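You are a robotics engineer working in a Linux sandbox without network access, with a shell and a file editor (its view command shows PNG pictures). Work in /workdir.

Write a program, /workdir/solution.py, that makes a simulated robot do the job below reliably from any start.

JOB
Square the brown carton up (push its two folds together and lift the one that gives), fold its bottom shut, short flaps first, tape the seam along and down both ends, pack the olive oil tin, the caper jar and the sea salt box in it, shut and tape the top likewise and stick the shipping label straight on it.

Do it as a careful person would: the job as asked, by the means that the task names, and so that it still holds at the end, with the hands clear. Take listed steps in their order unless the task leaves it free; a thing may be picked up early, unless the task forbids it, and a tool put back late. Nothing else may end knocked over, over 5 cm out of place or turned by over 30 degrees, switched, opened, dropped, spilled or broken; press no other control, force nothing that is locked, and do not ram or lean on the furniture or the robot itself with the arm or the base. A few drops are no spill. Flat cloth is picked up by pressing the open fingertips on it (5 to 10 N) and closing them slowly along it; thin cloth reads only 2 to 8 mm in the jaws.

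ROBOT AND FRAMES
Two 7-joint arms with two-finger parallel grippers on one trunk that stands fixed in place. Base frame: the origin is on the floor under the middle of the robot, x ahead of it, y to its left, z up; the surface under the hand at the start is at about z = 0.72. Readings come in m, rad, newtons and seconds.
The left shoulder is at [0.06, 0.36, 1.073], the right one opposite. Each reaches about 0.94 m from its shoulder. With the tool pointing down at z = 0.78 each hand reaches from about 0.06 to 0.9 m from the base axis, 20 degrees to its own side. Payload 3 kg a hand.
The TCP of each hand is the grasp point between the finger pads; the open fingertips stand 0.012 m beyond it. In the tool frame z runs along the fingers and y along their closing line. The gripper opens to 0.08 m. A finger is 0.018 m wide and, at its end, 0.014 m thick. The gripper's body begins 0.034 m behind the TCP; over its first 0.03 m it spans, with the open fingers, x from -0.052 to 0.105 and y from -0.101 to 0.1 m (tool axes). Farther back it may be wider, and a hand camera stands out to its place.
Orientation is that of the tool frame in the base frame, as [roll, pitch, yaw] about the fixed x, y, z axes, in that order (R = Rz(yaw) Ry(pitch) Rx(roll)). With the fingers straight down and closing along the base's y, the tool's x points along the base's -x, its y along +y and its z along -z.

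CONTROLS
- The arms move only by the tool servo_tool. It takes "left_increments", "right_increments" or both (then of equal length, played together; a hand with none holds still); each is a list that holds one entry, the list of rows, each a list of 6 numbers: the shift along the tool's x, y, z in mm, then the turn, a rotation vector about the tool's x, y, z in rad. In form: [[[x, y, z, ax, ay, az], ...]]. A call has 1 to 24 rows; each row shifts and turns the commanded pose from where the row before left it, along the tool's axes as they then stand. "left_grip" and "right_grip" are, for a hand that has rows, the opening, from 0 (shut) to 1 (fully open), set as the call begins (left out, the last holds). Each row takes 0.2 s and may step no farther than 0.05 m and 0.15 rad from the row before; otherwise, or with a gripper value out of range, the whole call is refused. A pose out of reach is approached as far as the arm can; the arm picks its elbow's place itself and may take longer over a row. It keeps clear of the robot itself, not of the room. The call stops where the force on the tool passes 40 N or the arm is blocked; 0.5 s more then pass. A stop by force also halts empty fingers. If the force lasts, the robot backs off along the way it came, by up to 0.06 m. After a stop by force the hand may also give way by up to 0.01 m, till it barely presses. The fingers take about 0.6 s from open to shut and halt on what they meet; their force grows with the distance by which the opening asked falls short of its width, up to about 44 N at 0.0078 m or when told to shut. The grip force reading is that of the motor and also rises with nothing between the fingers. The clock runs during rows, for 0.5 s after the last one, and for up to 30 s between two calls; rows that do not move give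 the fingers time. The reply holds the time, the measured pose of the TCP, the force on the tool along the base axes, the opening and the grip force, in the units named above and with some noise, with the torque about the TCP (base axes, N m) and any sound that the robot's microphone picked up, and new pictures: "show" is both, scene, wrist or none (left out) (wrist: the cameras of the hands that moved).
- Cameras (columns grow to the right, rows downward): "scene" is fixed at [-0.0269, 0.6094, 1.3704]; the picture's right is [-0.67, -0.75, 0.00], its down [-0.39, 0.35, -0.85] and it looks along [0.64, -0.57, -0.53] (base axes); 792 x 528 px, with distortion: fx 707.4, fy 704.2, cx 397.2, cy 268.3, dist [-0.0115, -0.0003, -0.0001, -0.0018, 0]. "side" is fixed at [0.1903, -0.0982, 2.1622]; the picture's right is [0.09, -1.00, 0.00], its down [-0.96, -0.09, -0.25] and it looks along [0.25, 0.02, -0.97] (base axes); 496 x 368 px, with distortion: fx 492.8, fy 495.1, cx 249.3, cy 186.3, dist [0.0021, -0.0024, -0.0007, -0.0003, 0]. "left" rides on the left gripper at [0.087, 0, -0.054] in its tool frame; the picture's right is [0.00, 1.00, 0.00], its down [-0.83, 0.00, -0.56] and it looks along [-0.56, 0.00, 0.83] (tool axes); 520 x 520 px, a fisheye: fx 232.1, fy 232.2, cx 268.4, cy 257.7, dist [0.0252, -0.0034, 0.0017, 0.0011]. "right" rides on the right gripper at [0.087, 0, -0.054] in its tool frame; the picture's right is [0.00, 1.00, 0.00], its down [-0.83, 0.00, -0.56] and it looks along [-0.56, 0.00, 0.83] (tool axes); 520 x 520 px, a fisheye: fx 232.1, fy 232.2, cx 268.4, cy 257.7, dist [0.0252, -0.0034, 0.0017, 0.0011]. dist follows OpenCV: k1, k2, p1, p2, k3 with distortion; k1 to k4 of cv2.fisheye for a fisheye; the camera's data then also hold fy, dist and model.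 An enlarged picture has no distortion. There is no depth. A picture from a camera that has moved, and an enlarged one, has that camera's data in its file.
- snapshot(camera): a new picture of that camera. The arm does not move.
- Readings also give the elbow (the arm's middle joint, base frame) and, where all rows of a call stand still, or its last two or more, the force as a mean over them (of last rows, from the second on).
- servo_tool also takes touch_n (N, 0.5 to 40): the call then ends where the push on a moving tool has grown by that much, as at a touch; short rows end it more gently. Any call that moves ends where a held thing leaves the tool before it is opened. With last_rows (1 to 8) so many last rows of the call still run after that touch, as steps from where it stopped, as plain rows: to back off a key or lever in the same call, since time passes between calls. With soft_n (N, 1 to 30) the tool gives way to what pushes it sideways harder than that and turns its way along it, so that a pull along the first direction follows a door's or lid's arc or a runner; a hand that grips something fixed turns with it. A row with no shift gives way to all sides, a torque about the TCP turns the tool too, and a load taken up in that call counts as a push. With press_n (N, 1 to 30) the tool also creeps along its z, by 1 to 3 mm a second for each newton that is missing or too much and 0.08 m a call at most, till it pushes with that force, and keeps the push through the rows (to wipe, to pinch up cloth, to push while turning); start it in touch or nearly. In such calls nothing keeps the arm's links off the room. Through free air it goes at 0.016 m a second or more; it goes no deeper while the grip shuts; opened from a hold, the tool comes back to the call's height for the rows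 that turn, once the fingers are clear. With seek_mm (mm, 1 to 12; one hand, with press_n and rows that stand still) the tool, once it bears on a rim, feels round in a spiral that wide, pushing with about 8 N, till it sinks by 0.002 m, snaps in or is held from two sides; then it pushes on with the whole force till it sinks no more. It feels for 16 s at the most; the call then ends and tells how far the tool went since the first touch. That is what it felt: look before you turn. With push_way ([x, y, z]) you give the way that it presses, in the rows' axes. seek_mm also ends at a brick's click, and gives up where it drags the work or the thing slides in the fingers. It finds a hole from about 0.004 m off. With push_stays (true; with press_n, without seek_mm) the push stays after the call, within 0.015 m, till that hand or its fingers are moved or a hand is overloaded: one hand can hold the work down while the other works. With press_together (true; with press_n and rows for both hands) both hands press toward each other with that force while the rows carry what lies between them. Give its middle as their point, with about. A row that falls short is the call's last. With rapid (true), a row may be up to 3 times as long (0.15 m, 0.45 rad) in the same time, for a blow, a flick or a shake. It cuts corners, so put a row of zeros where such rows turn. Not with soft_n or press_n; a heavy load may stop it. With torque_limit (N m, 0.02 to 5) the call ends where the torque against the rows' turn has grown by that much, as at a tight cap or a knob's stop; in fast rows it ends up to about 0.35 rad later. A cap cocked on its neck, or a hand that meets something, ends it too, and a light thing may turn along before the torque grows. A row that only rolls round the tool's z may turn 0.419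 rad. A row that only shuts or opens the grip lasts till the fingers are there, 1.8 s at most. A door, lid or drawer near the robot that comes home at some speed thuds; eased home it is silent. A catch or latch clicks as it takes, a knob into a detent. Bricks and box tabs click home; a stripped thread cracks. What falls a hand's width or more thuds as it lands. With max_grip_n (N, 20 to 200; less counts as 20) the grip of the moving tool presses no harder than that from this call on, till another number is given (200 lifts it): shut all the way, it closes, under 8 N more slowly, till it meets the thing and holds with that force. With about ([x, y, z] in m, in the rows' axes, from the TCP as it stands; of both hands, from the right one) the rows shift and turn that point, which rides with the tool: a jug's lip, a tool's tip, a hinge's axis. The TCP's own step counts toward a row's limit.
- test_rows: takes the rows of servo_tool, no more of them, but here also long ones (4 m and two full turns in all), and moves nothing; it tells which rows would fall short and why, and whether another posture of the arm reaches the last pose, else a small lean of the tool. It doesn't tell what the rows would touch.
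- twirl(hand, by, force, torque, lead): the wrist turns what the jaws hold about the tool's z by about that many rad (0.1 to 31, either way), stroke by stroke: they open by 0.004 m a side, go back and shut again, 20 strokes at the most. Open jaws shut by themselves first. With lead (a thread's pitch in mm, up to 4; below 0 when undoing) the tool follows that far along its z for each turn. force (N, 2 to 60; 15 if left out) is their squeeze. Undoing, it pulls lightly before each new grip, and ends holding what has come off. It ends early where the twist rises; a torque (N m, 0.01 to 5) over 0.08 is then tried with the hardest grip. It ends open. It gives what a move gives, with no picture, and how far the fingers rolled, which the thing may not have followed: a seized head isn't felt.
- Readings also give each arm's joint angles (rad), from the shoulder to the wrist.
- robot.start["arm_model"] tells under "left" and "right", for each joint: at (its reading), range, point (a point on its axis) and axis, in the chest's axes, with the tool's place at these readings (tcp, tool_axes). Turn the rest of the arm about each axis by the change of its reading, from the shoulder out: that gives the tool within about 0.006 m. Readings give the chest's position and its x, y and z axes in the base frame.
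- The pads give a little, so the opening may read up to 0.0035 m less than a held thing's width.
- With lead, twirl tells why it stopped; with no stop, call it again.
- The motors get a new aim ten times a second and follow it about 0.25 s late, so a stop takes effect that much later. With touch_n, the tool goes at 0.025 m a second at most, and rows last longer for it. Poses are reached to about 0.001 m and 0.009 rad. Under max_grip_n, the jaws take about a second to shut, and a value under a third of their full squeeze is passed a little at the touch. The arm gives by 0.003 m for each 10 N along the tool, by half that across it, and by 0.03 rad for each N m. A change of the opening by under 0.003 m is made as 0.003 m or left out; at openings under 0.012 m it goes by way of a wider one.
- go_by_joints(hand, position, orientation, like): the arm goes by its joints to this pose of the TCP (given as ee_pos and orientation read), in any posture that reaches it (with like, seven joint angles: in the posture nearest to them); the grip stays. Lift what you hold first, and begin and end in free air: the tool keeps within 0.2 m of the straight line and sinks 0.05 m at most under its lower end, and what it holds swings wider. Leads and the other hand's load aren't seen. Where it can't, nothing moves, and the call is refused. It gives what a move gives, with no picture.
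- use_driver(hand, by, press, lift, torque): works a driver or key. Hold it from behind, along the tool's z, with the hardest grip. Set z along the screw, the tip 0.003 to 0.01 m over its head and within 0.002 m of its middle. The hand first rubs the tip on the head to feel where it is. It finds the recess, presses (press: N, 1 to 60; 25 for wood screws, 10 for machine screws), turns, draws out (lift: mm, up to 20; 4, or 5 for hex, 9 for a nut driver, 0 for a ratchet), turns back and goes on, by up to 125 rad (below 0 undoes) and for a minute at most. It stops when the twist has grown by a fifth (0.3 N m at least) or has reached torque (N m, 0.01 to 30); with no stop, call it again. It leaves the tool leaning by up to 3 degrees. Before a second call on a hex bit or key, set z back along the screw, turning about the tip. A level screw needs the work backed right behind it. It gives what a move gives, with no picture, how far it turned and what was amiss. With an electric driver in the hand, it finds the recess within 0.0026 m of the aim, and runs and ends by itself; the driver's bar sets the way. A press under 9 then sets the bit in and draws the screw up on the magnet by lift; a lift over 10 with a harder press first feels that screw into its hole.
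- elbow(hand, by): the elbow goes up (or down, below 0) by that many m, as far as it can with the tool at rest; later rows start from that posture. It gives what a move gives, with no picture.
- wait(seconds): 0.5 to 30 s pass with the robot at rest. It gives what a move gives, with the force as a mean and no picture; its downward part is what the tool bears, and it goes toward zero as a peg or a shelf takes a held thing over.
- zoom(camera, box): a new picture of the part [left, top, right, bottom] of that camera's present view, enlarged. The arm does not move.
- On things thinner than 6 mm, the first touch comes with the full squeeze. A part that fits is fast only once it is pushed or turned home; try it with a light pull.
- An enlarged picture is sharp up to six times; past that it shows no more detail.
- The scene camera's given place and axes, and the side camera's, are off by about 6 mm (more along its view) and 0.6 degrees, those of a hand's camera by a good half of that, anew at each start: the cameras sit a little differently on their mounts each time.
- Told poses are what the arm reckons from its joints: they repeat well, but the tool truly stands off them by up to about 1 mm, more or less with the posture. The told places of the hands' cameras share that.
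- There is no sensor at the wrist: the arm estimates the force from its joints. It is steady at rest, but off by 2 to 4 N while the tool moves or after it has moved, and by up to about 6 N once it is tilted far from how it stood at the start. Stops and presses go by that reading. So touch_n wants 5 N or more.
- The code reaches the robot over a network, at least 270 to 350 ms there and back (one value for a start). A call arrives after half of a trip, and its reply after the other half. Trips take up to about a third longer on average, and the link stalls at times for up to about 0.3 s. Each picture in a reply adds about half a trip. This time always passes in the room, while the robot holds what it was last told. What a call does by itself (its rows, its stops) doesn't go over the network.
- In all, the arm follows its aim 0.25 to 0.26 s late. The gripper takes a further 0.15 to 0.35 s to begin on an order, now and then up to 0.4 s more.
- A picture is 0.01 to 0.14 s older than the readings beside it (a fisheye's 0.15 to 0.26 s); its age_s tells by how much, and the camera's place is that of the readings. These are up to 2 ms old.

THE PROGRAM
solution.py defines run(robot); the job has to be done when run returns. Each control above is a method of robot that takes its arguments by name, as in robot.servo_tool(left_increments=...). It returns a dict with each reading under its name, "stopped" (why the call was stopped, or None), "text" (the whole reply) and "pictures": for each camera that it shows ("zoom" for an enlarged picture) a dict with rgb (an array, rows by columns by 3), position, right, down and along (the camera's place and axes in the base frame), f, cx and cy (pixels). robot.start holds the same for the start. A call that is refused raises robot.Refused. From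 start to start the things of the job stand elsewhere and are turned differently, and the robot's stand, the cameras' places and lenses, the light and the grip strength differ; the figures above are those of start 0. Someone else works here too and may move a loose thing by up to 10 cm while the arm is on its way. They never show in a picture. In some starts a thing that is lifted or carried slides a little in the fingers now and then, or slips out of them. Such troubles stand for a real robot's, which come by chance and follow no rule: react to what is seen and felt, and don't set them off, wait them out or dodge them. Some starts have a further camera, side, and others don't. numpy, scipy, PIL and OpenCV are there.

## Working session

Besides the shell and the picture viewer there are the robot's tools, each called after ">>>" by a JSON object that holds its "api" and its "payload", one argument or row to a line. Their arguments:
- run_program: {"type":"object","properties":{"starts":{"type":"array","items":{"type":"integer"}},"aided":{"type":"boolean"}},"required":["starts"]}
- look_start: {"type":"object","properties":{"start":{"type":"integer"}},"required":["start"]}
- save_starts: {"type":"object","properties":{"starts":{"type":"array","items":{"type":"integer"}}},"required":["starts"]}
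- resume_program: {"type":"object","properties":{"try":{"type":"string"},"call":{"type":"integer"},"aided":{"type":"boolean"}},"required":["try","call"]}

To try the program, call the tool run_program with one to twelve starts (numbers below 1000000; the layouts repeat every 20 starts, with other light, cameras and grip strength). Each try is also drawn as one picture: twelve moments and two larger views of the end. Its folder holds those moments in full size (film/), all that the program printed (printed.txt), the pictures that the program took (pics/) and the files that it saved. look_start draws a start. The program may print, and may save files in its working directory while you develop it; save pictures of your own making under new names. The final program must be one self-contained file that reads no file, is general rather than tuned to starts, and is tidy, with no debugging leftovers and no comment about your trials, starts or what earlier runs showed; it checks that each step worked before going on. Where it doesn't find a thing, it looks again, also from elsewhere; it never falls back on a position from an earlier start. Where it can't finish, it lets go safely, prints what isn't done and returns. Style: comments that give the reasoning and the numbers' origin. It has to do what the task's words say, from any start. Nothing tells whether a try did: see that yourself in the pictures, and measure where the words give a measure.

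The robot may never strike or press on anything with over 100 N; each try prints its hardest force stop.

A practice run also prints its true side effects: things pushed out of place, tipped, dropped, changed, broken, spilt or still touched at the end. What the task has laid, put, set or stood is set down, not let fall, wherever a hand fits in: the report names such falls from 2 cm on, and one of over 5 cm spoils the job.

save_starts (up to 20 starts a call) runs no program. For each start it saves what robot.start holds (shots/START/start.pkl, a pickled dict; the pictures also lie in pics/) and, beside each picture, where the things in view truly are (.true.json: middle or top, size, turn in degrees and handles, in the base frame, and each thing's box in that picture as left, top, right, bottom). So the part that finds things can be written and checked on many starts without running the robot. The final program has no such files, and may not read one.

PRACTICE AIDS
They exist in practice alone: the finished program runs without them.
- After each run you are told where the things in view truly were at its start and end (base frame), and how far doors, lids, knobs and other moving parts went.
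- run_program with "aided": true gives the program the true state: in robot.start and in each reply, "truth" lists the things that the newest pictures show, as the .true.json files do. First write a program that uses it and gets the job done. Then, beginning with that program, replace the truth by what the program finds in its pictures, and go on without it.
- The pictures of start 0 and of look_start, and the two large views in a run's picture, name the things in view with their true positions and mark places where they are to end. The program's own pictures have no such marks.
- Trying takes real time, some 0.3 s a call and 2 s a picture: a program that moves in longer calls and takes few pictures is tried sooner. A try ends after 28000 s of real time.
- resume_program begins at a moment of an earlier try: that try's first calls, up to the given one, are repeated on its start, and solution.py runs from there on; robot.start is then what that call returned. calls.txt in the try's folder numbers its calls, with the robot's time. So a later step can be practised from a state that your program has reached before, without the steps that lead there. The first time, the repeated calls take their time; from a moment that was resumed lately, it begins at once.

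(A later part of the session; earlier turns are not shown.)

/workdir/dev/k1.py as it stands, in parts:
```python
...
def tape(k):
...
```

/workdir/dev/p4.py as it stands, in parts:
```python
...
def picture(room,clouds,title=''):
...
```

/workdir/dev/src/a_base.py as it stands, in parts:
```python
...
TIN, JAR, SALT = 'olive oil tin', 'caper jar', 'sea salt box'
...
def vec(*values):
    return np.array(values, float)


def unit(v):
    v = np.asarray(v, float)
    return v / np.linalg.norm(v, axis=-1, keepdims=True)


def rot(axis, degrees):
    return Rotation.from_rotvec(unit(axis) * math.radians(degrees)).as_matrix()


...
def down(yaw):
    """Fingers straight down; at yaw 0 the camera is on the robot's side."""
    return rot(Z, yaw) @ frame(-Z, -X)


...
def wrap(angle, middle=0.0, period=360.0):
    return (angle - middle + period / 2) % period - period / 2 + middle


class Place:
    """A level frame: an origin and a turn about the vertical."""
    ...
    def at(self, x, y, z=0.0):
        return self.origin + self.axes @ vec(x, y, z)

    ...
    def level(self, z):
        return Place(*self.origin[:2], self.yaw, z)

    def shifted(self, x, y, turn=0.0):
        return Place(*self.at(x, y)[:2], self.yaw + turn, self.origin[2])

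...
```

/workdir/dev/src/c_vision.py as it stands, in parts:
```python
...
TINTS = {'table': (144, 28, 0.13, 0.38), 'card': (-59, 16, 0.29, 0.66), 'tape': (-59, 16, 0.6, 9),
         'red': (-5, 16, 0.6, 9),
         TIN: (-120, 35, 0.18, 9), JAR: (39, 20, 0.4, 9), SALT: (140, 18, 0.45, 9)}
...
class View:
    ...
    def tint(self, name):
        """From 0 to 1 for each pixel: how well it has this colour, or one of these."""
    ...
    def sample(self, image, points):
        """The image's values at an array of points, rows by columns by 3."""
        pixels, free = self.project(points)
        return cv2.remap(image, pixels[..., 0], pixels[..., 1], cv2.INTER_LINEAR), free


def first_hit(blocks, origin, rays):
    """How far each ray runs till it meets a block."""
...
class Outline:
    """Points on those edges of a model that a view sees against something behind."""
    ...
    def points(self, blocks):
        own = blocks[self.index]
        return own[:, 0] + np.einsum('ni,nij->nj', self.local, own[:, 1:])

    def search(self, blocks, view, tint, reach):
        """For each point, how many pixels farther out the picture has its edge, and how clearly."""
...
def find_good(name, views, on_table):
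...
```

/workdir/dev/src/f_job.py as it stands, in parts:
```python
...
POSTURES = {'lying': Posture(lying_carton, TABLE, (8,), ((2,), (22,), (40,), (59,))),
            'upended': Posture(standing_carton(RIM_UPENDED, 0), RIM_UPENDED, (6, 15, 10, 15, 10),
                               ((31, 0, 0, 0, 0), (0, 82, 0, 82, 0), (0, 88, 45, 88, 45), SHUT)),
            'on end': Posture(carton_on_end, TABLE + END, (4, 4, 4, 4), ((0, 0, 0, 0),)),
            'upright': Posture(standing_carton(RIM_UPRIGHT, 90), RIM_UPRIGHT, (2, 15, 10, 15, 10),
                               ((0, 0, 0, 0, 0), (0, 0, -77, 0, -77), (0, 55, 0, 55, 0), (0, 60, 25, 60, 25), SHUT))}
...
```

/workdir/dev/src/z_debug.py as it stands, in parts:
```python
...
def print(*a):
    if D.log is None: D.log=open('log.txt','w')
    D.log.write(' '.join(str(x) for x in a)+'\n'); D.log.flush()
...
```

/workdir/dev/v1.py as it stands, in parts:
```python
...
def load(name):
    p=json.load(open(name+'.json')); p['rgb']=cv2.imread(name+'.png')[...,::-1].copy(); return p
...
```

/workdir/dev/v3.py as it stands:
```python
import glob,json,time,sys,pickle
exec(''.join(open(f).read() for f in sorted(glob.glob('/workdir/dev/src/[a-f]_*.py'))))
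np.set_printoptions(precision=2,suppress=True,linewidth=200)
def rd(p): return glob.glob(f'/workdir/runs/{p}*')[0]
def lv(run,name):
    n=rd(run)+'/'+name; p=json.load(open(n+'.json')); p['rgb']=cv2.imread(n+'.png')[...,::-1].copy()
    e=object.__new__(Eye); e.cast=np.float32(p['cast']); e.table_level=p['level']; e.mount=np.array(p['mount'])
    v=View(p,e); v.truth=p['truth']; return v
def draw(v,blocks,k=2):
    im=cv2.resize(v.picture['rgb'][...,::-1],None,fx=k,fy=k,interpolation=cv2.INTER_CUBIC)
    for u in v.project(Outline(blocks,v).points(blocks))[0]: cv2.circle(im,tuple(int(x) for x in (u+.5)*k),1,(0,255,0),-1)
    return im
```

View /tmp/a.jpg

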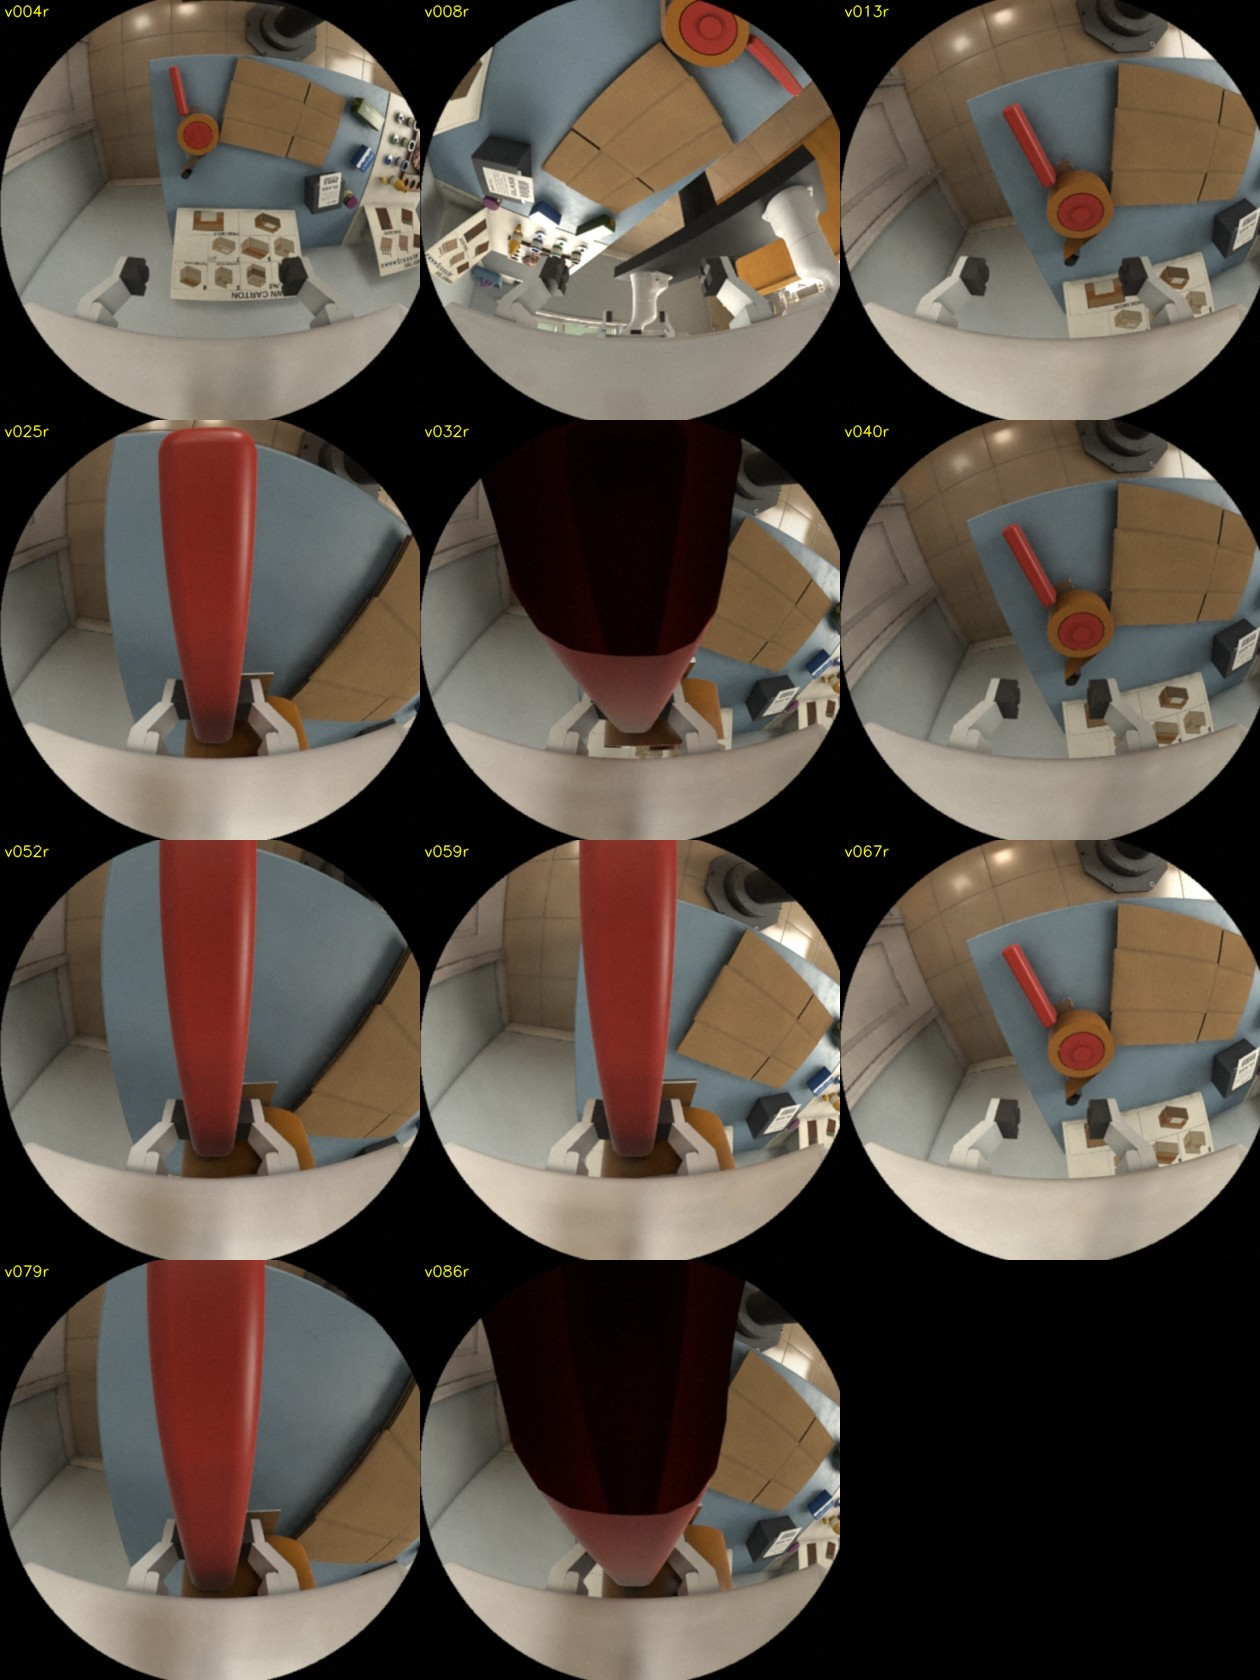

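```bash
cd /workdir/dev; cat > t6.py <<'EOF'
exec(open('v3.py').read())
import os
rows=[];ims=[]
for d in sorted(glob.glob('/workdir/runs/06[68]_*')):
    run=os.path.basename(d)
    for f in sorted(glob.glob(d+'/v*l.json')):
        p=json.load(open(f)); t=p['truth'].get(TIN)
        if not t or 'centre' not in t or t['centre'][2]>0.745 or t['tilt']>2: continue
        v=lv(run,os.path.basename(f)[:-5]); pl=Place(*t['centre'][:2],t['yaw']).shifted(-0.0055,0)
        ends=np.array([[pl.at(s*x,y,z) for x in (0.064,0.067,0.07) for y in (-.003,.003) for z in (0.022,0.028)] for s in (1,-1)])
        h,free=v.sample(v.hue.astype(np.float32),ends); s,_=v.sample(v.saturation.astype(np.float32),ends); l,_=v.sample(v.level.astype(np.float32),ends)
        dist=np.linalg.norm(pl.origin-v.position)
        if free.all() and dist<0.45 and (v.position-pl.origin)[2]/dist>0.7:
            rows.append((run,os.path.basename(f)[:-5],dist,*np.median(h,1),*np.median(s,1),*np.median(l,1)))
            g=np.array([[pl.at(x,y,0.025) for x in np.arange(-.09,.09,.001)] for y in np.arange(-.04,.04,.001)])
            ims.append(v.sample(v.picture['rgb'],g)[0][...,::-1])
for r in rows[::2]: print(r[0],r[1],'d%.2f h %.0f %.0f s %.2f %.2f l %.2f %.2f'%r[2:])
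ims=ims[:48]; ims+=[ims[0]*0]*(-len(ims)%6)
cv2.imwrite('/tmp/a.jpg',np.vstack([np.hstack(ims[k:k+6]) for k in range(0,len(ims),6)]),[1,95])
EOF
python3 t6.py; cat e44.py
```

```text
066_start0 v013l d0.33 h -101 149 s 0.61 0.21 l 0.58 0.67
066_start0 v040l d0.23 h -120 -119 s 0.48 0.30 l 0.58 0.62
066_start1 v015l d0.20 h -116 146 s 0.66 0.22 l 0.71 0.88
066_start4 v043l d0.44 h -79 11 s 0.57 0.24 l 1.07 0.97
066_start4 v075l d0.44 h -80 36 s 0.55 0.24 l 1.02 0.91
066_start6 v015l d0.25 h -114 144 s 0.64 0.21 l 0.64 0.75
066_start6 v088l d0.44 h -78 139 s 0.46 0.14 l 0.75 1.35
066_start7 v055l d0.44 h -78 -20 s 0.73 0.20 l 0.96 1.02
066_start7 v080l d0.44 h -78 -68 s 0.65 0.21 l 1.00 1.07
068_start0 v015l d0.20 h -115 147 s 0.70 0.21 l 0.56 0.66
068_start0 v309l d0.33 h -82 -55 s 0.73 0.23 l 0.71 1.02
068_start1 v013l d0.33 h -97 144 s 0.66 0.23 l 0.72 0.97
068_start2 v225l d0.32 h -111 2 s 0.57 0.23 l 0.58 0.53
068_start3 v013l d0.31 h -108 147 s 0.52 0.21 l 0.71 0.57
068_start3 v038l d0.31 h -107 144 s 0.52 0.21 l 0.75 0.61
068_start3 v061l d0.31 h -107 148 s 0.51 0.21 l 0.83 0.69
068_start3 v085l d0.31 h -107 147 s 0.52 0.21 l 0.80 0.65
068_start4 v022l d0.20 h -115 141 s 0.66 0.27 l 0.64 0.60
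068_start4 v069l d0.44 h -94 150 s 0.35 0.27 l 1.10 0.54
068_start6 v015l d0.25 h -115 144 s 0.63 0.21 l 0.64 0.76
068_start6 v088l d0.44 h -78 139 s 0.48 0.14 l 0.76 1.35
068_start7 v055l d0.44 h -78 48 s 0.65 0.20 l 1.00 1.06
068_start7 v080l d0.45 h -78 5 s 0.64 0.20 l 1.01 1.09
068_start7 v150l d0.45 h -78 17 s 0.64 0.20 l 0.95 1.05
068_start7 v197l d0.33 h -79 27 s 0.85 0.20 l 0.65 1.01
def run(robot):
    job=Job(robot); arms=job.arms; arms.park(RIGHT)
    global print
    out=print
    import builtins
    for x in (0.39,0.42,0.45,0.48,0.52,0.56):
        line=f'{x:.2f} '
        for y in (-0.34,-0.28,-0.22,-0.15,-0.06,0.04):
            first=True
            for yaw in (0,-30,-15,15,30):
                flat=Place(x,y,yaw); rise=math.radians(57)
                lean = vec(0, -math.cos(rise), math.sin(rise)) * HALF_W
                middle = flat.shifted(0, lean[1]).level(TABLE + BOARD + lean[2])
                point = flat.at(*(2 * lean + vec(0.021 - HEIGHT / 2 - FLAP, 0.017, 1.5 * BOARD)))
                print=lambda *a:None
                if first: arms.ease(LEFT, (vec(*point[:2], CLEAR) + vec(-0.03, 0.05, 0), down(-90))); first=False; res={}
                way=quarter_turn(middle,Place(0.48,-0.19,-10,RIM_UPENDED - HEIGHT / 2)); s=''
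                for swing in (-8,-20,-35,-50):
                    pinch = level_pinch(middle, point, swing)
                    before = moved(pinch, -middle.x * 0.045)
                    approach = [(before[0] + Z * 0.15 - middle.x * 0.02, rot(middle.y, 40) @ pinch[1]), before]
                    t=arms.call('test_rows',left_increments=arms.rows(LEFT,[*approach, pinch, *carried(pinch, middle.origin, way)]))['text']
                    s+='.' if 'fall short' not in t else 'A' if 'other arm' in t else 'B' if 'body' in t else 'J' if 'joint' in t else '?'
                res[yaw]=s
            line+=f'| {y:.2f}: '+' '.join(res[k] for k in sorted(res))+' '
        out(line)
```

View /tmp/a.jpg

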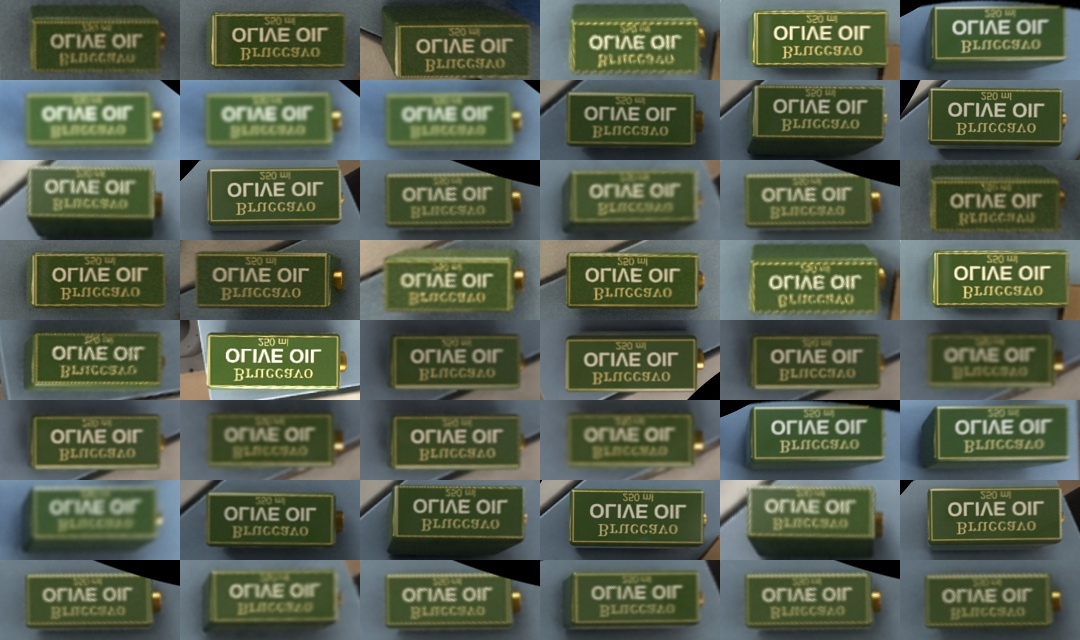

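```bash
cd /workdir/dev; cat > t7.py <<'EOF'
exec(open('v3.py').read())
import os
TINTS['brass']=(-70,22,0.7,9)
rows=[]
for d in sorted(glob.glob('/workdir/runs/06[68]_*')):
    run=os.path.basename(d)
    for f in sorted(glob.glob(d+'/v*l.json')):
        p=json.load(open(f)); t=p['truth'].get(TIN)
        if not t or 'centre' not in t or t['centre'][2]>0.745 or t['tilt']>2: continue
        v=lv(run,os.path.basename(f)[:-5]); pl=Place(*t['centre'][:2],t['yaw']).shifted(-0.0055,0)
        dist=np.linalg.norm(pl.origin-v.position)
        if not(dist<0.6 and (v.position-pl.origin)[2]/dist>0.6): continue
        q=find_good(TIN,[v],lambda x,y:math.dist((x,y),pl.origin[:2])<.03)
        if not q: continue
        old=abs(wrap(q.yaw-pl.yaw))<90
        q=Place(*q.origin[:2],wrap(q.yaw,pl.yaw,180))
        ends=np.array([[q.at(s*x,y,0.024) for x in np.arange(0.063,0.075,.001) for y in np.arange(-.008,.0081,.002)] for s in (1,-1)])
        b=v.sample(v.tint('brass'),ends)[0].mean(1)
        g=np.array([[q.at(sx*x,s*y,0.04) for sx in (1,-1) for x in np.arange(0.018,0.036,.001) for y in np.arange(.009,.016,.001)] for s in (1,-1)])
        l=v.sample(v.level,g)[0].mean(1)
        rows.append((dist,old,b[0],b[1],math.log(l[0]/l[1])))
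r=np.array(rows,float); print(len(r),'old ok',r[:,1].mean()); print('brass',np.sort(r[:,2]-r[:,3])[:25], r[:,3].max()); print('print',np.sort(r[:,4]))
EOF
python3 t7.py
```

```text
98 old ok 0.9489795918367347
brass [0. 0. 0. 0. 0. 0. 0. 0. 0. 0. 0. 0. 0. 0. 0. 0. 0. 0. 0. 0. 0. 0. 0. 0. 0.] 0.0
print [-0.44 -0.39 -0.36 -0.29 -0.29 -0.24 -0.24 -0.22 -0.22 -0.2  -0.2  -0.2  -0.19 -0.19 -0.18 -0.16 -0.16 -0.15 -0.15 -0.14 -0.14 -0.14 -0.14 -0.13 -0.13 -0.12 -0.12 -0.12 -0.11 -0.11 -0.1  -0.1  -0.1
 -0.09 -0.09 -0.08 -0.06 -0.06 -0.04 -0.04 -0.03 -0.03 -0.03 -0.01  0.    0.    0.01  0.01  0.01  0.01  0.03  0.03  0.03  0.04  0.04  0.05  0.07  0.08  0.08  0.09  0.09  0.1   0.11  0.11  0.11  0.12
  0.13  0.13  0.14  0.14  0.14  0.14  0.15  0.15  0.16  0.16  0.16  0.16  0.16  0.17  0.17  0.17  0.17  0.17  0.17  0.17  0.18  0.18  0.19  0.2   0.21  0.21  0.24  0.25  0.26  0.29  0.37  0.66]
```

```bash
cd /workdir/dev; cat > t8.py <<'EOF'
exec(open('v3.py').read())
import os,re
# hover views: those after a fit that no fit used, when the log has a hover line before the next 'see'
cases=[]
for d in sorted(glob.glob('/workdir/runs/068_*')):
    run=os.path.basename(d); fits=[json.loads(l) for l in open(d+'/fits.txt')]; used={n for f in fits for n in f[2]}
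    names=sorted(os.path.basename(f)[:-5] for f in glob.glob(d+'/v*.json')); k=-1; last=None; skip=0
    lines=open(d+'/log.txt').read().split('\n')
    refits={m.group(1) for l in lines for m in [re.match(r'\s+refit (v\w+)',l)] if m}
    for l in lines:
        if re.match(r'\s+#\d+ see',l): k+=1; last=int(l.split()[0][1:]); skip=0
        elif l.startswith('  refit'): last=int(re.search(r'v(\d+)',l).group(1))
        elif l.startswith('  hover') and k>=0:
            nxt=[n for n in names if int(n[1:4])>last and n not in used and n not in refits]
            if not nxt: continue
            vs=[nxt[0]]+[n for n in nxt[1:2] if int(n[1:4])==int(nxt[0][1:4])+1]
            cases.append((run,vs,fits[k][0],fits[k][3],l.strip()))
pickle.dump(cases,open('hovers.pkl','wb')); print(len(cases))
def stray(blocks,views,m=0.006):
    out=[]
    for v in views:
        o=Outline(blocks,v); p=o.points(blocks)[o.bare]-o.out[o.bare]*m
        # still on the model?
        on=np.isfinite(first_hit(blocks,v.position,unit(p-v.position)))
        t,free=v.sample(v.tint(('card','tape')),p[None]); out+=list(t[0][free[0]&on]<0.3)
    return np.mean(out) if out else 0,len(out)
for run,vs,post,num,l in cases:
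    if not run.endswith(('0','5','7')): continue
    V=[lv(run,n) for n in vs]; M=POSTURES[post].model; num=np.array(num)
    s,n=stray(M(num),V); sh=[]
    for r in (0.015,0.03):
        sh.append(sorted(stray(M(num+np.r_[r*math.cos(a),r*math.sin(a),np.zeros(len(num)-2)]),V)[0] for a in np.arange(8)*math.pi/4))
    print(run[-1],vs[0],len(vs),post[:5],l[6:],'stray %.2f/%d'%(s,n),'15: %.2f %.2f'%(sh[0][0],sh[0][3]),'30: %.2f %.2f'%(sh[1][0],sh[1][3]))
EOF
python3 t8.py
```

```text
64
0 v040l 2 lying (-0.2,0.3) 0.1 a0.90 stray 0.00/302 15: 0.27 0.30 30: 0.50 0.53
0 v052l 2 lying (-0.2,0.3) 0.1 a0.88 stray 0.00/177 15: 0.27 0.35 30: 0.51 0.55
0 v072l 1 lying (2.5,1.1) 0.1 a0.72 stray 0.08/269 15: 0.08 0.19 30: 0.12 0.20
0 v087l 2 upend (0.6,0.5) -0.2 a0.71 stray 0.02/615 15: 0.23 0.43 30: 0.34 0.42
0 v101l 1 upend (-0.1,1.1) -0.2 a0.69 stray 0.19/271 15: 0.34 0.53 30: 0.38 0.56
0 v113l 1 upend (0.0,-0.3) 0.2 a0.78 stray 0.08/278 15: 0.16 0.32 30: 0.25 0.36
0 v153l 1 upend (-0.3,0.1) -0.1 a0.71 stray 0.03/260 15: 0.17 0.36 30: 0.34 0.45
0 v198l 1 upend (0.3,-0.2) -0.1 a0.74 stray 0.02/260 15: 0.17 0.43 30: 0.34 0.45
0 v253l 2 upend (0.2,0.7) 0.1 a0.75 stray 0.04/638 15: 0.33 0.34 30: 0.39 0.44
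0 v280l 1 on en (2.5,3.2) 1.4 a0.54 stray 0.16/144 15: 0.06 0.14 30: 0.06 0.21
0 v295l 2 uprig (0.1,0.8) -0.0 a0.86 stray 0.02/587 15: 0.29 0.39 30: 0.33 0.43
0 v369l 2 uprig (0.7,-0.2) 0.2 a0.73 stray 0.11/533 15: 0.36 0.41 30: 0.40 0.45
0 v401l 1 uprig (-0.8,0.1) 0.0 a0.84 stray 0.01/246 15: 0.14 0.27 30: 0.14 0.32
5 v022l 2 lying (-0.1,0.5) 0.0 a0.93 stray 0.00/176 15: 0.27 0.32 30: 0.39 0.44
5 v042l 1 lying (2.0,3.4) 0.0 a0.60 stray 0.04/178 15: 0.18 0.25 30: 0.09 0.24
5 v057l 2 upend (1.5,2.3) -0.1 a0.73 stray 0.05/619 15: 0.33 0.39 30: 0.38 0.45
5 v071l 1 upend (-1.3,0.8) -0.1 a0.70 stray 0.20/248 15: 0.31 0.46 30: 0.37 0.55
5 v083l 1 upend (0.1,-0.7) 0.0 a0.76 stray 0.07/281 15: 0.15 0.32 30: 0.24 0.38
5 v141l 2 upend (-0.3,-1.4) -0.1 a0.75 stray 0.04/674 15: 0.31 0.33 30: 0.41 0.46
5 v168l 1 on en (-10.9,8.1) -1.0 a0.34 stray 0.10/142 15: 0.02 0.04 30: 0.00 0.06
7 v022l 2 lying (-0.1,-0.4) 0.1 a0.93 stray 0.00/182 15: 0.25 0.35 30: 0.47 0.55
7 v043l 1 lying (2.9,0.8) 0.2 a0.82 stray 0.09/248 15: 0.18 0.23 30: 0.17 0.23
7 v058l 2 upend (0.8,0.6) -0.2 a0.74 stray 0.03/614 15: 0.33 0.41 30: 0.36 0.43
7 v072l 1 upend (4.4,-0.1) -0.2 a0.71 stray 0.06/373 15: 0.16 0.47 30: 0.30 0.49
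7 v084l 1 upend (0.2,-0.5) 0.1 a0.75 stray 0.06/283 15: 0.21 0.31 30: 0.26 0.34
7 v141l 2 upend (-0.3,0.1) -0.2 a0.71 stray 0.04/652 15: 0.31 0.36 30: 0.41 0.46
7 v168l 1 on en (2.8,1.8) 1.0 a0.49 stray 0.14/139 15: 0.11 0.15 30: 0.03 0.16
7 v183l 2 uprig (0.9,-0.1) 0.0 a0.78 stray 0.01/585 15: 0.36 0.40 30: 0.42 0.46
```

```bash
cd /workdir/dev; cat aik.py; ls -lt k?.py p?.py | head -12; cat k4.py; grep -l taping_way *.py
```

```text
"""analytic IK (all postures) + capsule model, physical Franka conventions inside; q in reading conventions outside"""
from kin import *
print=builtins.print
SH={'right':A(0.06,-0.36,1.073),'left':A(0.06,0.36,1.073)}
def nrm(v): return v/np.linalg.norm(v,axis=-1,keepdims=True)
def dot(a,b): return (a*b).sum(-1)
def ang(a,b,ax): return np.arctan2(dot(np.cross(a,b),ax),dot(a,b))
LIM=ARM['right'].lim
L1=np.hypot(.316,.0825); L2=np.hypot(.384,.0825); B1=np.arctan2(.0825,.316); B2=np.arctan2(.0825,.384)
def sols(h,p,R,n=90):
    sg=1 if h=='right' else -1; lim=ARM[h].lim
    q7=np.linspace(lim[6,0],lim[6,1],n); z=R[:,2]; S=SH[h]
    th=-sg*q7
    x6=(-R[:,0])*np.cos(th)[:,None]+np.cross(z,-R[:,0])*np.sin(th)[:,None]   # from wrist point to flange axis
    Pw=p-0.207*z-0.088*x6; a6=np.cross(x6,z)
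    d=np.linalg.norm(Pw-S,axis=1); u=(Pw-S)/d[:,None]
    with np.errstate(invalid='ignore'):
        gw=np.arccos((d*d+L2*L2-L1*L1)/(2*d*L2)); gs=np.arccos((d*d+L1*L1-L2*L2)/(2*d*L1))
        g=gw+B2; up_=u-a6*dot(u,a6)[:,None]; m=np.linalg.norm(up_,axis=1); up_/=m[:,None]; e=np.arccos(np.cos(g)/m)
    out=[]
    for s in (1,-1):
        a5=up_*np.cos(e)[:,None]+s*np.cross(a6,up_)*np.sin(e)[:,None]
        v=-nrm(a5-u*dot(a5,u)[:,None]); a4=np.cross(v,u)
        t=gs+B1; a3=u*np.cos(t)[:,None]+v*np.sin(t)[:,None]; El=S+L1*(u*np.cos(gs)[:,None]+v*np.sin(gs)[:,None])
        q4=t+g; q6=ang(a5,np.broadcast_to(z,a5.shape),a6); q6=(q6+1.8)%(2*np.pi)-1.8; q5=ang(a4,a6,a5)
        for s2 in (1,-1):
            q2=s2*np.arccos(a3[:,2]); q1=np.arctan2(s2*a3[:,1],s2*a3[:,0]); a2=np.c_[-np.sin(q1),np.cos(q1),0*q1]; q3=ang(a2,a4,a3)
            q=np.c_[sg*q1,q2,sg*q3,q4,sg*q5,q6,q7]; out.append(np.c_[q,El])
    o=np.vstack(out); o=o[~np.isnan(o).any(1)]
    mg=np.minimum(o[:,:7]-lim[:,0],lim[:,1]-o[:,:7]).min(1)
    return o[mg>0,:7],o[mg>0,7:],mg[mg>0]
def caps(h,q):
    p,R,P,W=ARM[h].fk(q); sg=1 if h=='right' else -1; S=SH[h]; a3=sg*W[2]; a4=W[3]; a5=sg*W[4]; a6=W[5]; z=R[:,2]; w=P[4]; E=P[3]; x,y=R[:,0],R[:,1]
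    f=p-0.207*z; bl=unit(-x+y) 
    return dict(base=(S-Z*0.3,S-Z*0.1,.075),sh=(S-W[1]*.06,S+W[1]*.06,.06),upper=(S+a3*.1,S+a3*.25,.06),elbow=(E-a4*.06,E+a4*.06,.06),fore=(w-a5*.33,w-a5*.22,.06),
      strut=(w-a5*.2+a6*.07,w-a5*.05+a6*.085,.028),cheek=(w-a6*.0,w+a6*.075,.055),l6=(f-z*.035,f+z*.09,.048),
      hand=(p-z*.07-y*.075,p-z*.07+y*.075,.035),cam=(p+x*.087-z*.054,p+x*.035-z*.115,.02))
def segd(a,b,c,d):
    t=np.linspace(0,1,12)[:,None]; P=a+(b-a)*t; v=d-c; s=np.clip((P-c)@v/(v@v),0,1)[:,None]; return np.linalg.norm(P-c-s*v,axis=1).min()
def gap(ql,qr):
    Lc,Rc=caps('left',ql),caps('right',qr)
    return min((segd(*a[:2],*b[:2])-a[2]-b[2],i+'/'+j) for i,a in Lc.items() for j,b in Rc.items())
def selfgap(h,q):
    c=caps(h,q); return min((segd(*c[i][:2],*c[j][:2])-c[i][2]-c[j][2],i+'/'+j) for i in ('cheek','l6','hand','cam') for j in ('base','sh','upper'))
def best(h,p,R):
    q,E,m=sols(h,p,R)
    if not len(q): return None,-1
    i=np.argmax(E[:,2]+np.minimum(m,0.25)*0.5-0.002*np.abs(q[:,[0,2,4]]).sum(1)); return q[i],m[i]
if __name__=='__main__':
    for h in ARM:
        a=ARM[h]; p,R=a.fk(a.at)[:2]; q,E,m=sols(h,p,R,400); i=np.abs(q-a.at).sum(1).argmin(); print(q[i],a.at,len(q))
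        q0=np.array([.3,.5,.4,2.2,.9,1.3,-.5]); p,R=a.fk(q0)[:2]; q,E,m=sols(h,p,R,400); i=np.abs(q-q0).sum(1).argmin(); print(q[i])
-rw-r--r-- 1 agent agent 1424 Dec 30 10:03 k4.py
-rw-r--r-- 1 agent agent 2705 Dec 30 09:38 p5.py
-rw-r--r-- 1 agent agent  712 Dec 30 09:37 p6.py
-rw-r--r-- 1 agent agent 1852 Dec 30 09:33 p4.py
-rw-r--r-- 1 agent agent  932 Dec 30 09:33 p3.py
-rw-r--r-- 1 agent agent  630 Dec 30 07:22 k3.py
-rw-r--r-- 1 agent agent  712 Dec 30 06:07 p2.py
-rw-r--r-- 1 agent agent 1351 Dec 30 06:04 p1.py
-rw-r--r-- 1 agent agent 1032 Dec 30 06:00 k2.py
-rw-r--r-- 1 agent agent 1903 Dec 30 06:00 k1.py
exec(''.join(open(f'/workdir/dev/src/{n}.py').read() for n in ('a_base','b_arms','c_vision','d_poses','e_room')))
import re
rows=[]
for l in open('/workdir/runs/067_start5/log.txt'):
    if '|' not in l: continue
    p=l.split('|'); x=float(p[0])
    for c in p[1:]:
        y,r=c.split(':'); y=float(y)
        for yaw,s in zip((-30,-15,0,15,30),r.split()):
            flat=Place(x,y,yaw); rise=math.radians(57)
            lean = vec(0, -math.cos(rise), math.sin(rise)) * HALF_W
            point = flat.at(*(2 * lean + vec(0.021 - HEIGHT / 2 - FLAP, 0.017, 1.5 * BOARD)))
            for sw,ch in zip((-8,-20,-35,-50),s):
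                pin=level_pinch(flat,point,sw); w=pin[0]-flat.x*0.045-pin[1][:,2]*0.207
                rows.append((ch,x,y,yaw,sw,w[0],w[1],np.linalg.norm((w-SHOULDER[RIGHT])[:2])))
import collections
img=np.full((700,900,3),255,np.uint8)
for ch,x,y,yaw,sw,wx,wy,d in rows:
    if ch=='J': continue
    cv2.circle(img,(int(450-wy*1000-100),int(500-wx*1500)),3,{'.':(0,160,0),'A':(0,0,255),'B':(255,0,0)}.get(ch,(0,0,0)),-1)
for yy in np.arange(-0.5,0.31,0.1): cv2.line(img,(int(350-yy*1000),0),(int(350-yy*1000),700),(200,200,200)); cv2.putText(img,'%.1f'%yy,(int(350-yy*1000),690),0,.4,(0,0,0))
for xx in np.arange(-0.1,0.31,0.05): cv2.line(img,(0,int(500-xx*1500)),(900,int(500-xx*1500)),(200,200,200)); cv2.putText(img,'%.2f'%xx,(0,int(500-xx*1500)),0,.4,(0,0,0))
cv2.imwrite('/tmp/a.png',img)
```

```bash
cd /workdir/dev; cat k1.py k2.py k3.py; head -c 1500 kin.py
```

```text
import os,sys; os.environ['FLIP']='0'
from s7 import sols,caps,guncaps,mind,selfgap,best,SH,gap
import builtins; print=builtins.print
exec(''.join(open(f'/workdir/dev/src/{n}.py').read() for n in ('a_base','d_poses')))
E=END; r=ROLLER_R
PATH=[(E+r+.012,-.03,-25),(E,r,-25),(.05,r,-10),(-.04,r,15),(-E,r,35),(-E-r,0,52),(-E-r+.005,-.052,51)]
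def tape(k):
    Gs=[gun_at(k,*w) for w in PATH]; qs=[];m=9
    for G in Gs:
        q,El,mg=sols('right',*holding(G,GUN_GRASP),60)
        if not len(q): return None
        i=np.argmax(El[:,2]+np.minimum(mg,0.25)*0.5+np.minimum(q[:,3],1.2)*0.3); qs.append(q[i]); m=min(m,mg[i])
    S=SH['right']; g=9; RC=[]
    for q,G in zip(qs,Gs):
        Rc=caps('right',q); Gc=guncaps(*G); own=dict(S=(S,S+Z*.001,.12),upper=Rc['upper'],base=Rc['base']); RC.append({**Rc,**Gc})
        g=min(g,mind(own,{**Gc,'cam':Rc['cam'],'hand':Rc['hand']})[0],selfgap('right',q)[0],mind({x:Rc[x] for x in('fore','strut','elbow')},Gc)[0])
    out=[min(q[3] for q in qs),m,g]; mu=9
    for P,idx in ((hold_long(k,0),(0,1,2)),(hold_side(k,0),(2,3,4,5,6))):
        ql,ml=best('left',*P)
        mu=min(mu,min(mind(caps('left',ql),RC[i])[0] for i in idx) if ql is not None and ml>.1 else -.099)
    ql,ml=best('left',*hold_short(k,0)); qr,mr=best('right',*long_press(k,-1,38))
    return out+[mu,gap(ql,qr)[0]]
if __name__=='__main__':
  ys=(30,40,50,60)
  for top in (0.892,0.823):
    print('top',top,'q4 marg self mutual fold',''.join(f'{y:15d}' for y in ys))
    for cx in (.41,.44,.47,.50,.53):
      for cy in (-.08,-.14,-.2,-.26,-.32):
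        d=np.hypot(cx-.06,cy+.36); b=np.degrees(np.arctan2(cy+.36,cx-.06))
        if not .41<d<.53: continue
        s=f'{cx:.2f} {cy:.2f} d{d:.2f} b{b:2.0f}'
        for yaw in ys:
            o=tape(Place(cx,cy,yaw,top)); s+=f'|{o[0]:4.1f}{o[1]*100:3.0f}{o[2]*1000:4.0f}{o[3]*1000:4.0f}{o[4]*1000:4.0f}' if o else '|'+' '*19
        print(s)
from k1 import *
def sc(h,P):
    q,El,m=sols(h,*P,60); ok=El[:,2]>1.0
    if not ok.any(): return None,-1,-1
    q,El,m=q[ok],El[ok],m[ok]; i=np.argmax(El[:,2]*0.3+np.minimum(m,0.3)); return q[i],m[i],selfgap(h,q[i])[0]
def f(h,P):
    q,m,g=sc(h,P); return ' %3.0f/%-3.0f'%(m*100,g*1000) if q is not None else '    -   '
if __name__=='__main__':
  for z in (0.846,0.937):
    sw=(15,0,-15,-30,-45); print('pinch z',z,sw)
    for x in (.28,.32,.36,.40,.44):
        print(x,' | '.join(''.join(f('left',level_pinch(Place(0,0,0),vec(x,y,z),s)) for s in sw) for y in (-.1,-.2,-.3)))
  print('clamp start L,R / end L,R ; yaw 10,0,-10,-20')
  for x in (.42,.46,.5,.54):
    for y in (-.08,-.16,-.24):
        s=f'{x} {y}'
        for yaw in (10,0,-10,-20):
            k=Place(x,y,yaw,RIM_UPENDED); m=k.level(RIM_UPENDED-HEIGHT/2); way=quarter_turn(m,k.level(TABLE+END))
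            s+=' |'+''.join(f(h,clamping(k,SIDE[h],0)) for h in HANDS)+''.join(f(h,carried(clamping(k,SIDE[h],0),m.origin,way)[-1]) for h in HANDS)
        print(s)
import aik, numpy as np
exec(open('v3.py').read())
print(aik.ARM['left'].lim.T)
class R: front=0.25
for cost,p in [x for x in taping_places(R) if x[0]<4][::14]:
    s=f'{cost:.1f} {p.numbers} '
    for rim in (RIM_UPENDED,RIM_UPRIGHT):
        box=p.level(rim)
        for bend,lean in ((38,28),(90,30),(90,55)):
            hinge,normal,way=long_flap(box,1,bend)
            pose=touching(leaning(box,1,lean),hinge+normal*BOARD+way*.056,normal,.06)
            q,E,m=aik.sols('left',*pose,200); k=(abs(q[:,4])<1)&(q[:,1]>-0.5)
            s+=' %.2f'%q[k][np.argmax(E[k,2]),5] if k.any() else ' none'
        s+=' |'
    print(s)
import numpy as np, pickle, sys
from scipy.spatial.transform import Rotation as Rot
sys.path.insert(0,'/workdir/dev')
import builtins
from lib0 import A,unit,rot,frame,X,Y,Z,DOWN,down,fm
S=pickle.load(open('/workdir/shots/6/start.pkl','rb'))
CH=np.array([0,0,1.073])
def rodr(a,t):
    K=np.array([[0,-a[2],a[1]],[a[2],0,-a[0]],[-a[1],a[0],0]]); return np.eye(3)+np.sin(t)*K+(1-np.cos(t))*K@K
class Arm:
    def __init__(s,h):
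        m=S['arm_model'][h]; s.h=h; s.at=np.array(m['at']); s.lim=np.array(m['range']); s.pt=np.array(m['point'])+CH
        s.ax=np.array([unit(a) for a in m['axis']]); s.tcp=np.array(m['tcp'])+CH; s.R=Rot.from_matrix(np.array(m['tool_axes']).T).as_matrix()
    def fk(s,q):
        R=np.eye(3); t=np.zeros(3); P=[];W=[]
        for i in range(7):
            P.append(R@s.pt[i]+t); W.append(R@s.ax[i])
            Ri=rodr(s.ax[i],q[i]-s.at[i]); t=t+R@(s.pt[i]-Ri@s.pt[i]); R=R@Ri
        return R@s.tcp+t,R@s.R,np.array(P),np.array(W)
    def ik(s,p,R,q,it=60,null=0.05):
        q=q.copy(); mid=s.lim.mean(1); half=(s.lim[:,1]-s.lim[:,0])/2
        for k in range(it):
            p0,R0,P,W=s.fk(q); e=np.r_[p-p0,0.3*Rot.from_matrix(R@R0.T).as_rotvec()]
            J=np.r_[np.cross(W,p0-P).T,0.3*W.T]
            Ji=J.T@np.linalg.inv(J@J.T+1e-4*np.eye(6))
            g=-null*((q-mid)/half)**5*8 if k<it-8 else np.zeros(7)
            d=Ji@e+(np.eye(7)-Ji@J)@g
            d*=min(1,0.3/ (np.abs(d).max()+1e-9)); q=np.clip(q+d,s.lim[:,0],s.lim[:,1])
            if np.ab
```

```bash
cd /workdir/dev; cat > k5.py <<'EOF'
import k1
from k1 import *
for tilt,gx in ((0,0.04),(19,0.05)):
  k1.GUN_GRASP=vec(gx,0,0.002),rot(Y,-tilt)@down(0)
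  for top in (0.892,0.823):
    print('tilt',tilt,'top',top,'q4 marg self mutual; dyaw -12 0 +12')
    for d in (.42,.455,.49,.52):
      s=f'd{d:.2f}'
      for b in (12,24,36):
        x,y,_=vec(.06,-.36,0)+rot(Z,b)@X*d; s+=f' ‖b{b}'
        for dy in (-12,0,12):
            o=tape(Place(x,y,25+.7*b-130*(d-.44)+dy,top)); s+=f'|{o[0]:3.1f}{o[1]*100:3.0f}{o[2]*1000:4.0f}{o[3]*1000:4.0f}' if o else '|'+' '*14
      print(s)
EOF
python3 k5.py
```

```text
tilt 0 top 0.892 q4 marg self mutual; dyaw -12 0 +12
d0.42 ‖b12|1.4 37 -12  23|1.2 60  45  23|1.1 68  89 -34 ‖b24|1.4 30 -24  23|1.3 52  26  22|1.1 68  90 -38 ‖b36|1.4 25 -33  23|1.3 36   9  22|1.2 68  70 -40
d0.46 ‖b12|1.2 34   6  23|1.0 58  49  22|0.8 49  94 -11 ‖b24|1.2 27  -1  23|1.1 39  33  23|0.9 49  90  -4 ‖b36|1.3 22  -3  23|1.1 43  20  23|1.0 49  72   1
d0.49 ‖b12|1.0 33  33  23|0.7 39  60  23|               ‖b24|1.1 26  32  23|0.8 49  49  21|               ‖b36|1.2 19  34  23|0.9 40  40  23|              
d0.52 ‖b12|0.9 28  61  23|              |               ‖b24|1.0 24  64  23|              |               ‖b36|1.1 17  61  23|0.6 29  63  23|              
tilt 0 top 0.823 q4 marg self mutual; dyaw -12 0 +12
d0.42 ‖b12|1.3 37  -4  23|1.2 59  50  14|1.1 59 108  11 ‖b24|1.4 31 -16  23|1.2 53  32  14|1.1 60  95   1 ‖b36|1.4 24 -24  23|1.2 46  16  17|1.1 62  75   5
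d0.46 ‖b12|1.1 35  12  23|1.0 50  54  23|0.8 35 113   3 ‖b24|1.2 28   6  23|1.0 52  39   2|0.8 46  95 -34 ‖b36|1.3 23   4  23|1.1 45  26  15|0.9 48  76 -25
d0.49 ‖b12|1.0 34  38  23|0.5 11  65  23|               ‖b24|1.1 27  37  23|0.7 38  54  23|               ‖b36|1.1 22  40  23|0.8 39  45  23|              
d0.52 ‖b12|0.7 34  66  23|              |               ‖b24|0.9 27  69  23|              |               ‖b36|1.0 21  67  23|              |              
tilt 19 top 0.892 q4 marg self mutual; dyaw -12 0 +12
d0.42 ‖b12|1.2 24 -12  23|1.1 45  45  20|1.0 60 110 -18 ‖b24|1.3 17 -24  23|1.1 38  26  14|1.0 61  90 -26 ‖b36|1.3  9 -33  23|1.2 31   9   8|1.1 54  70 -32
d0.46 ‖b12|1.1 20   6  23|0.8 43  49  23|0.5 39 109 -27 ‖b24|1.1 13  -1  23|0.9 35  33  23|0.7 39  90 -10 ‖b36|1.2  5  -3  23|1.0 28  20   3|0.7 49  72 -32
d0.49 ‖b12|0.8 16  33  23|              |               ‖b24|0.9  9  32  23|              |               ‖b36|1.0  1  32  23|0.6 25  40  23|              
d0.52 ‖b12|              |              |               ‖b24|0.7  7  62  23|              |               ‖b36|0.8  1  64  23|              |              
tilt 19 top 0.823 q4 marg self mutual; dyaw -12 0 +12
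d0.42 ‖b12|1.2 22  -4  23|1.1 45  50  23|1.0 68 114   5 ‖b24|1.3 15 -16  23|1.1 38  32  22|1.0 61  95  -9 ‖b36|1.3  9 -24  23|1.2 30  16  15|1.1 54  75 -20
d0.46 ‖b12|1.0 20  12  23|0.8 42  54  23|               ‖b24|1.1 13   6  23|0.9 35  39  23|0.6 36  95 -20 ‖b36|1.2  5   4  23|1.0 28  26  23|0.7 48  76 -39
d0.49 ‖b12|0.8 17  38  23|              |               ‖b24|0.9 10  37  23|              |               ‖b36|1.0  4  39  23|0.5 26  45  18|              
d0.52 ‖b12|              |              |               ‖b24|0.6  8  68  23|              |               ‖b36|0.8  2  65  23|              |              
```

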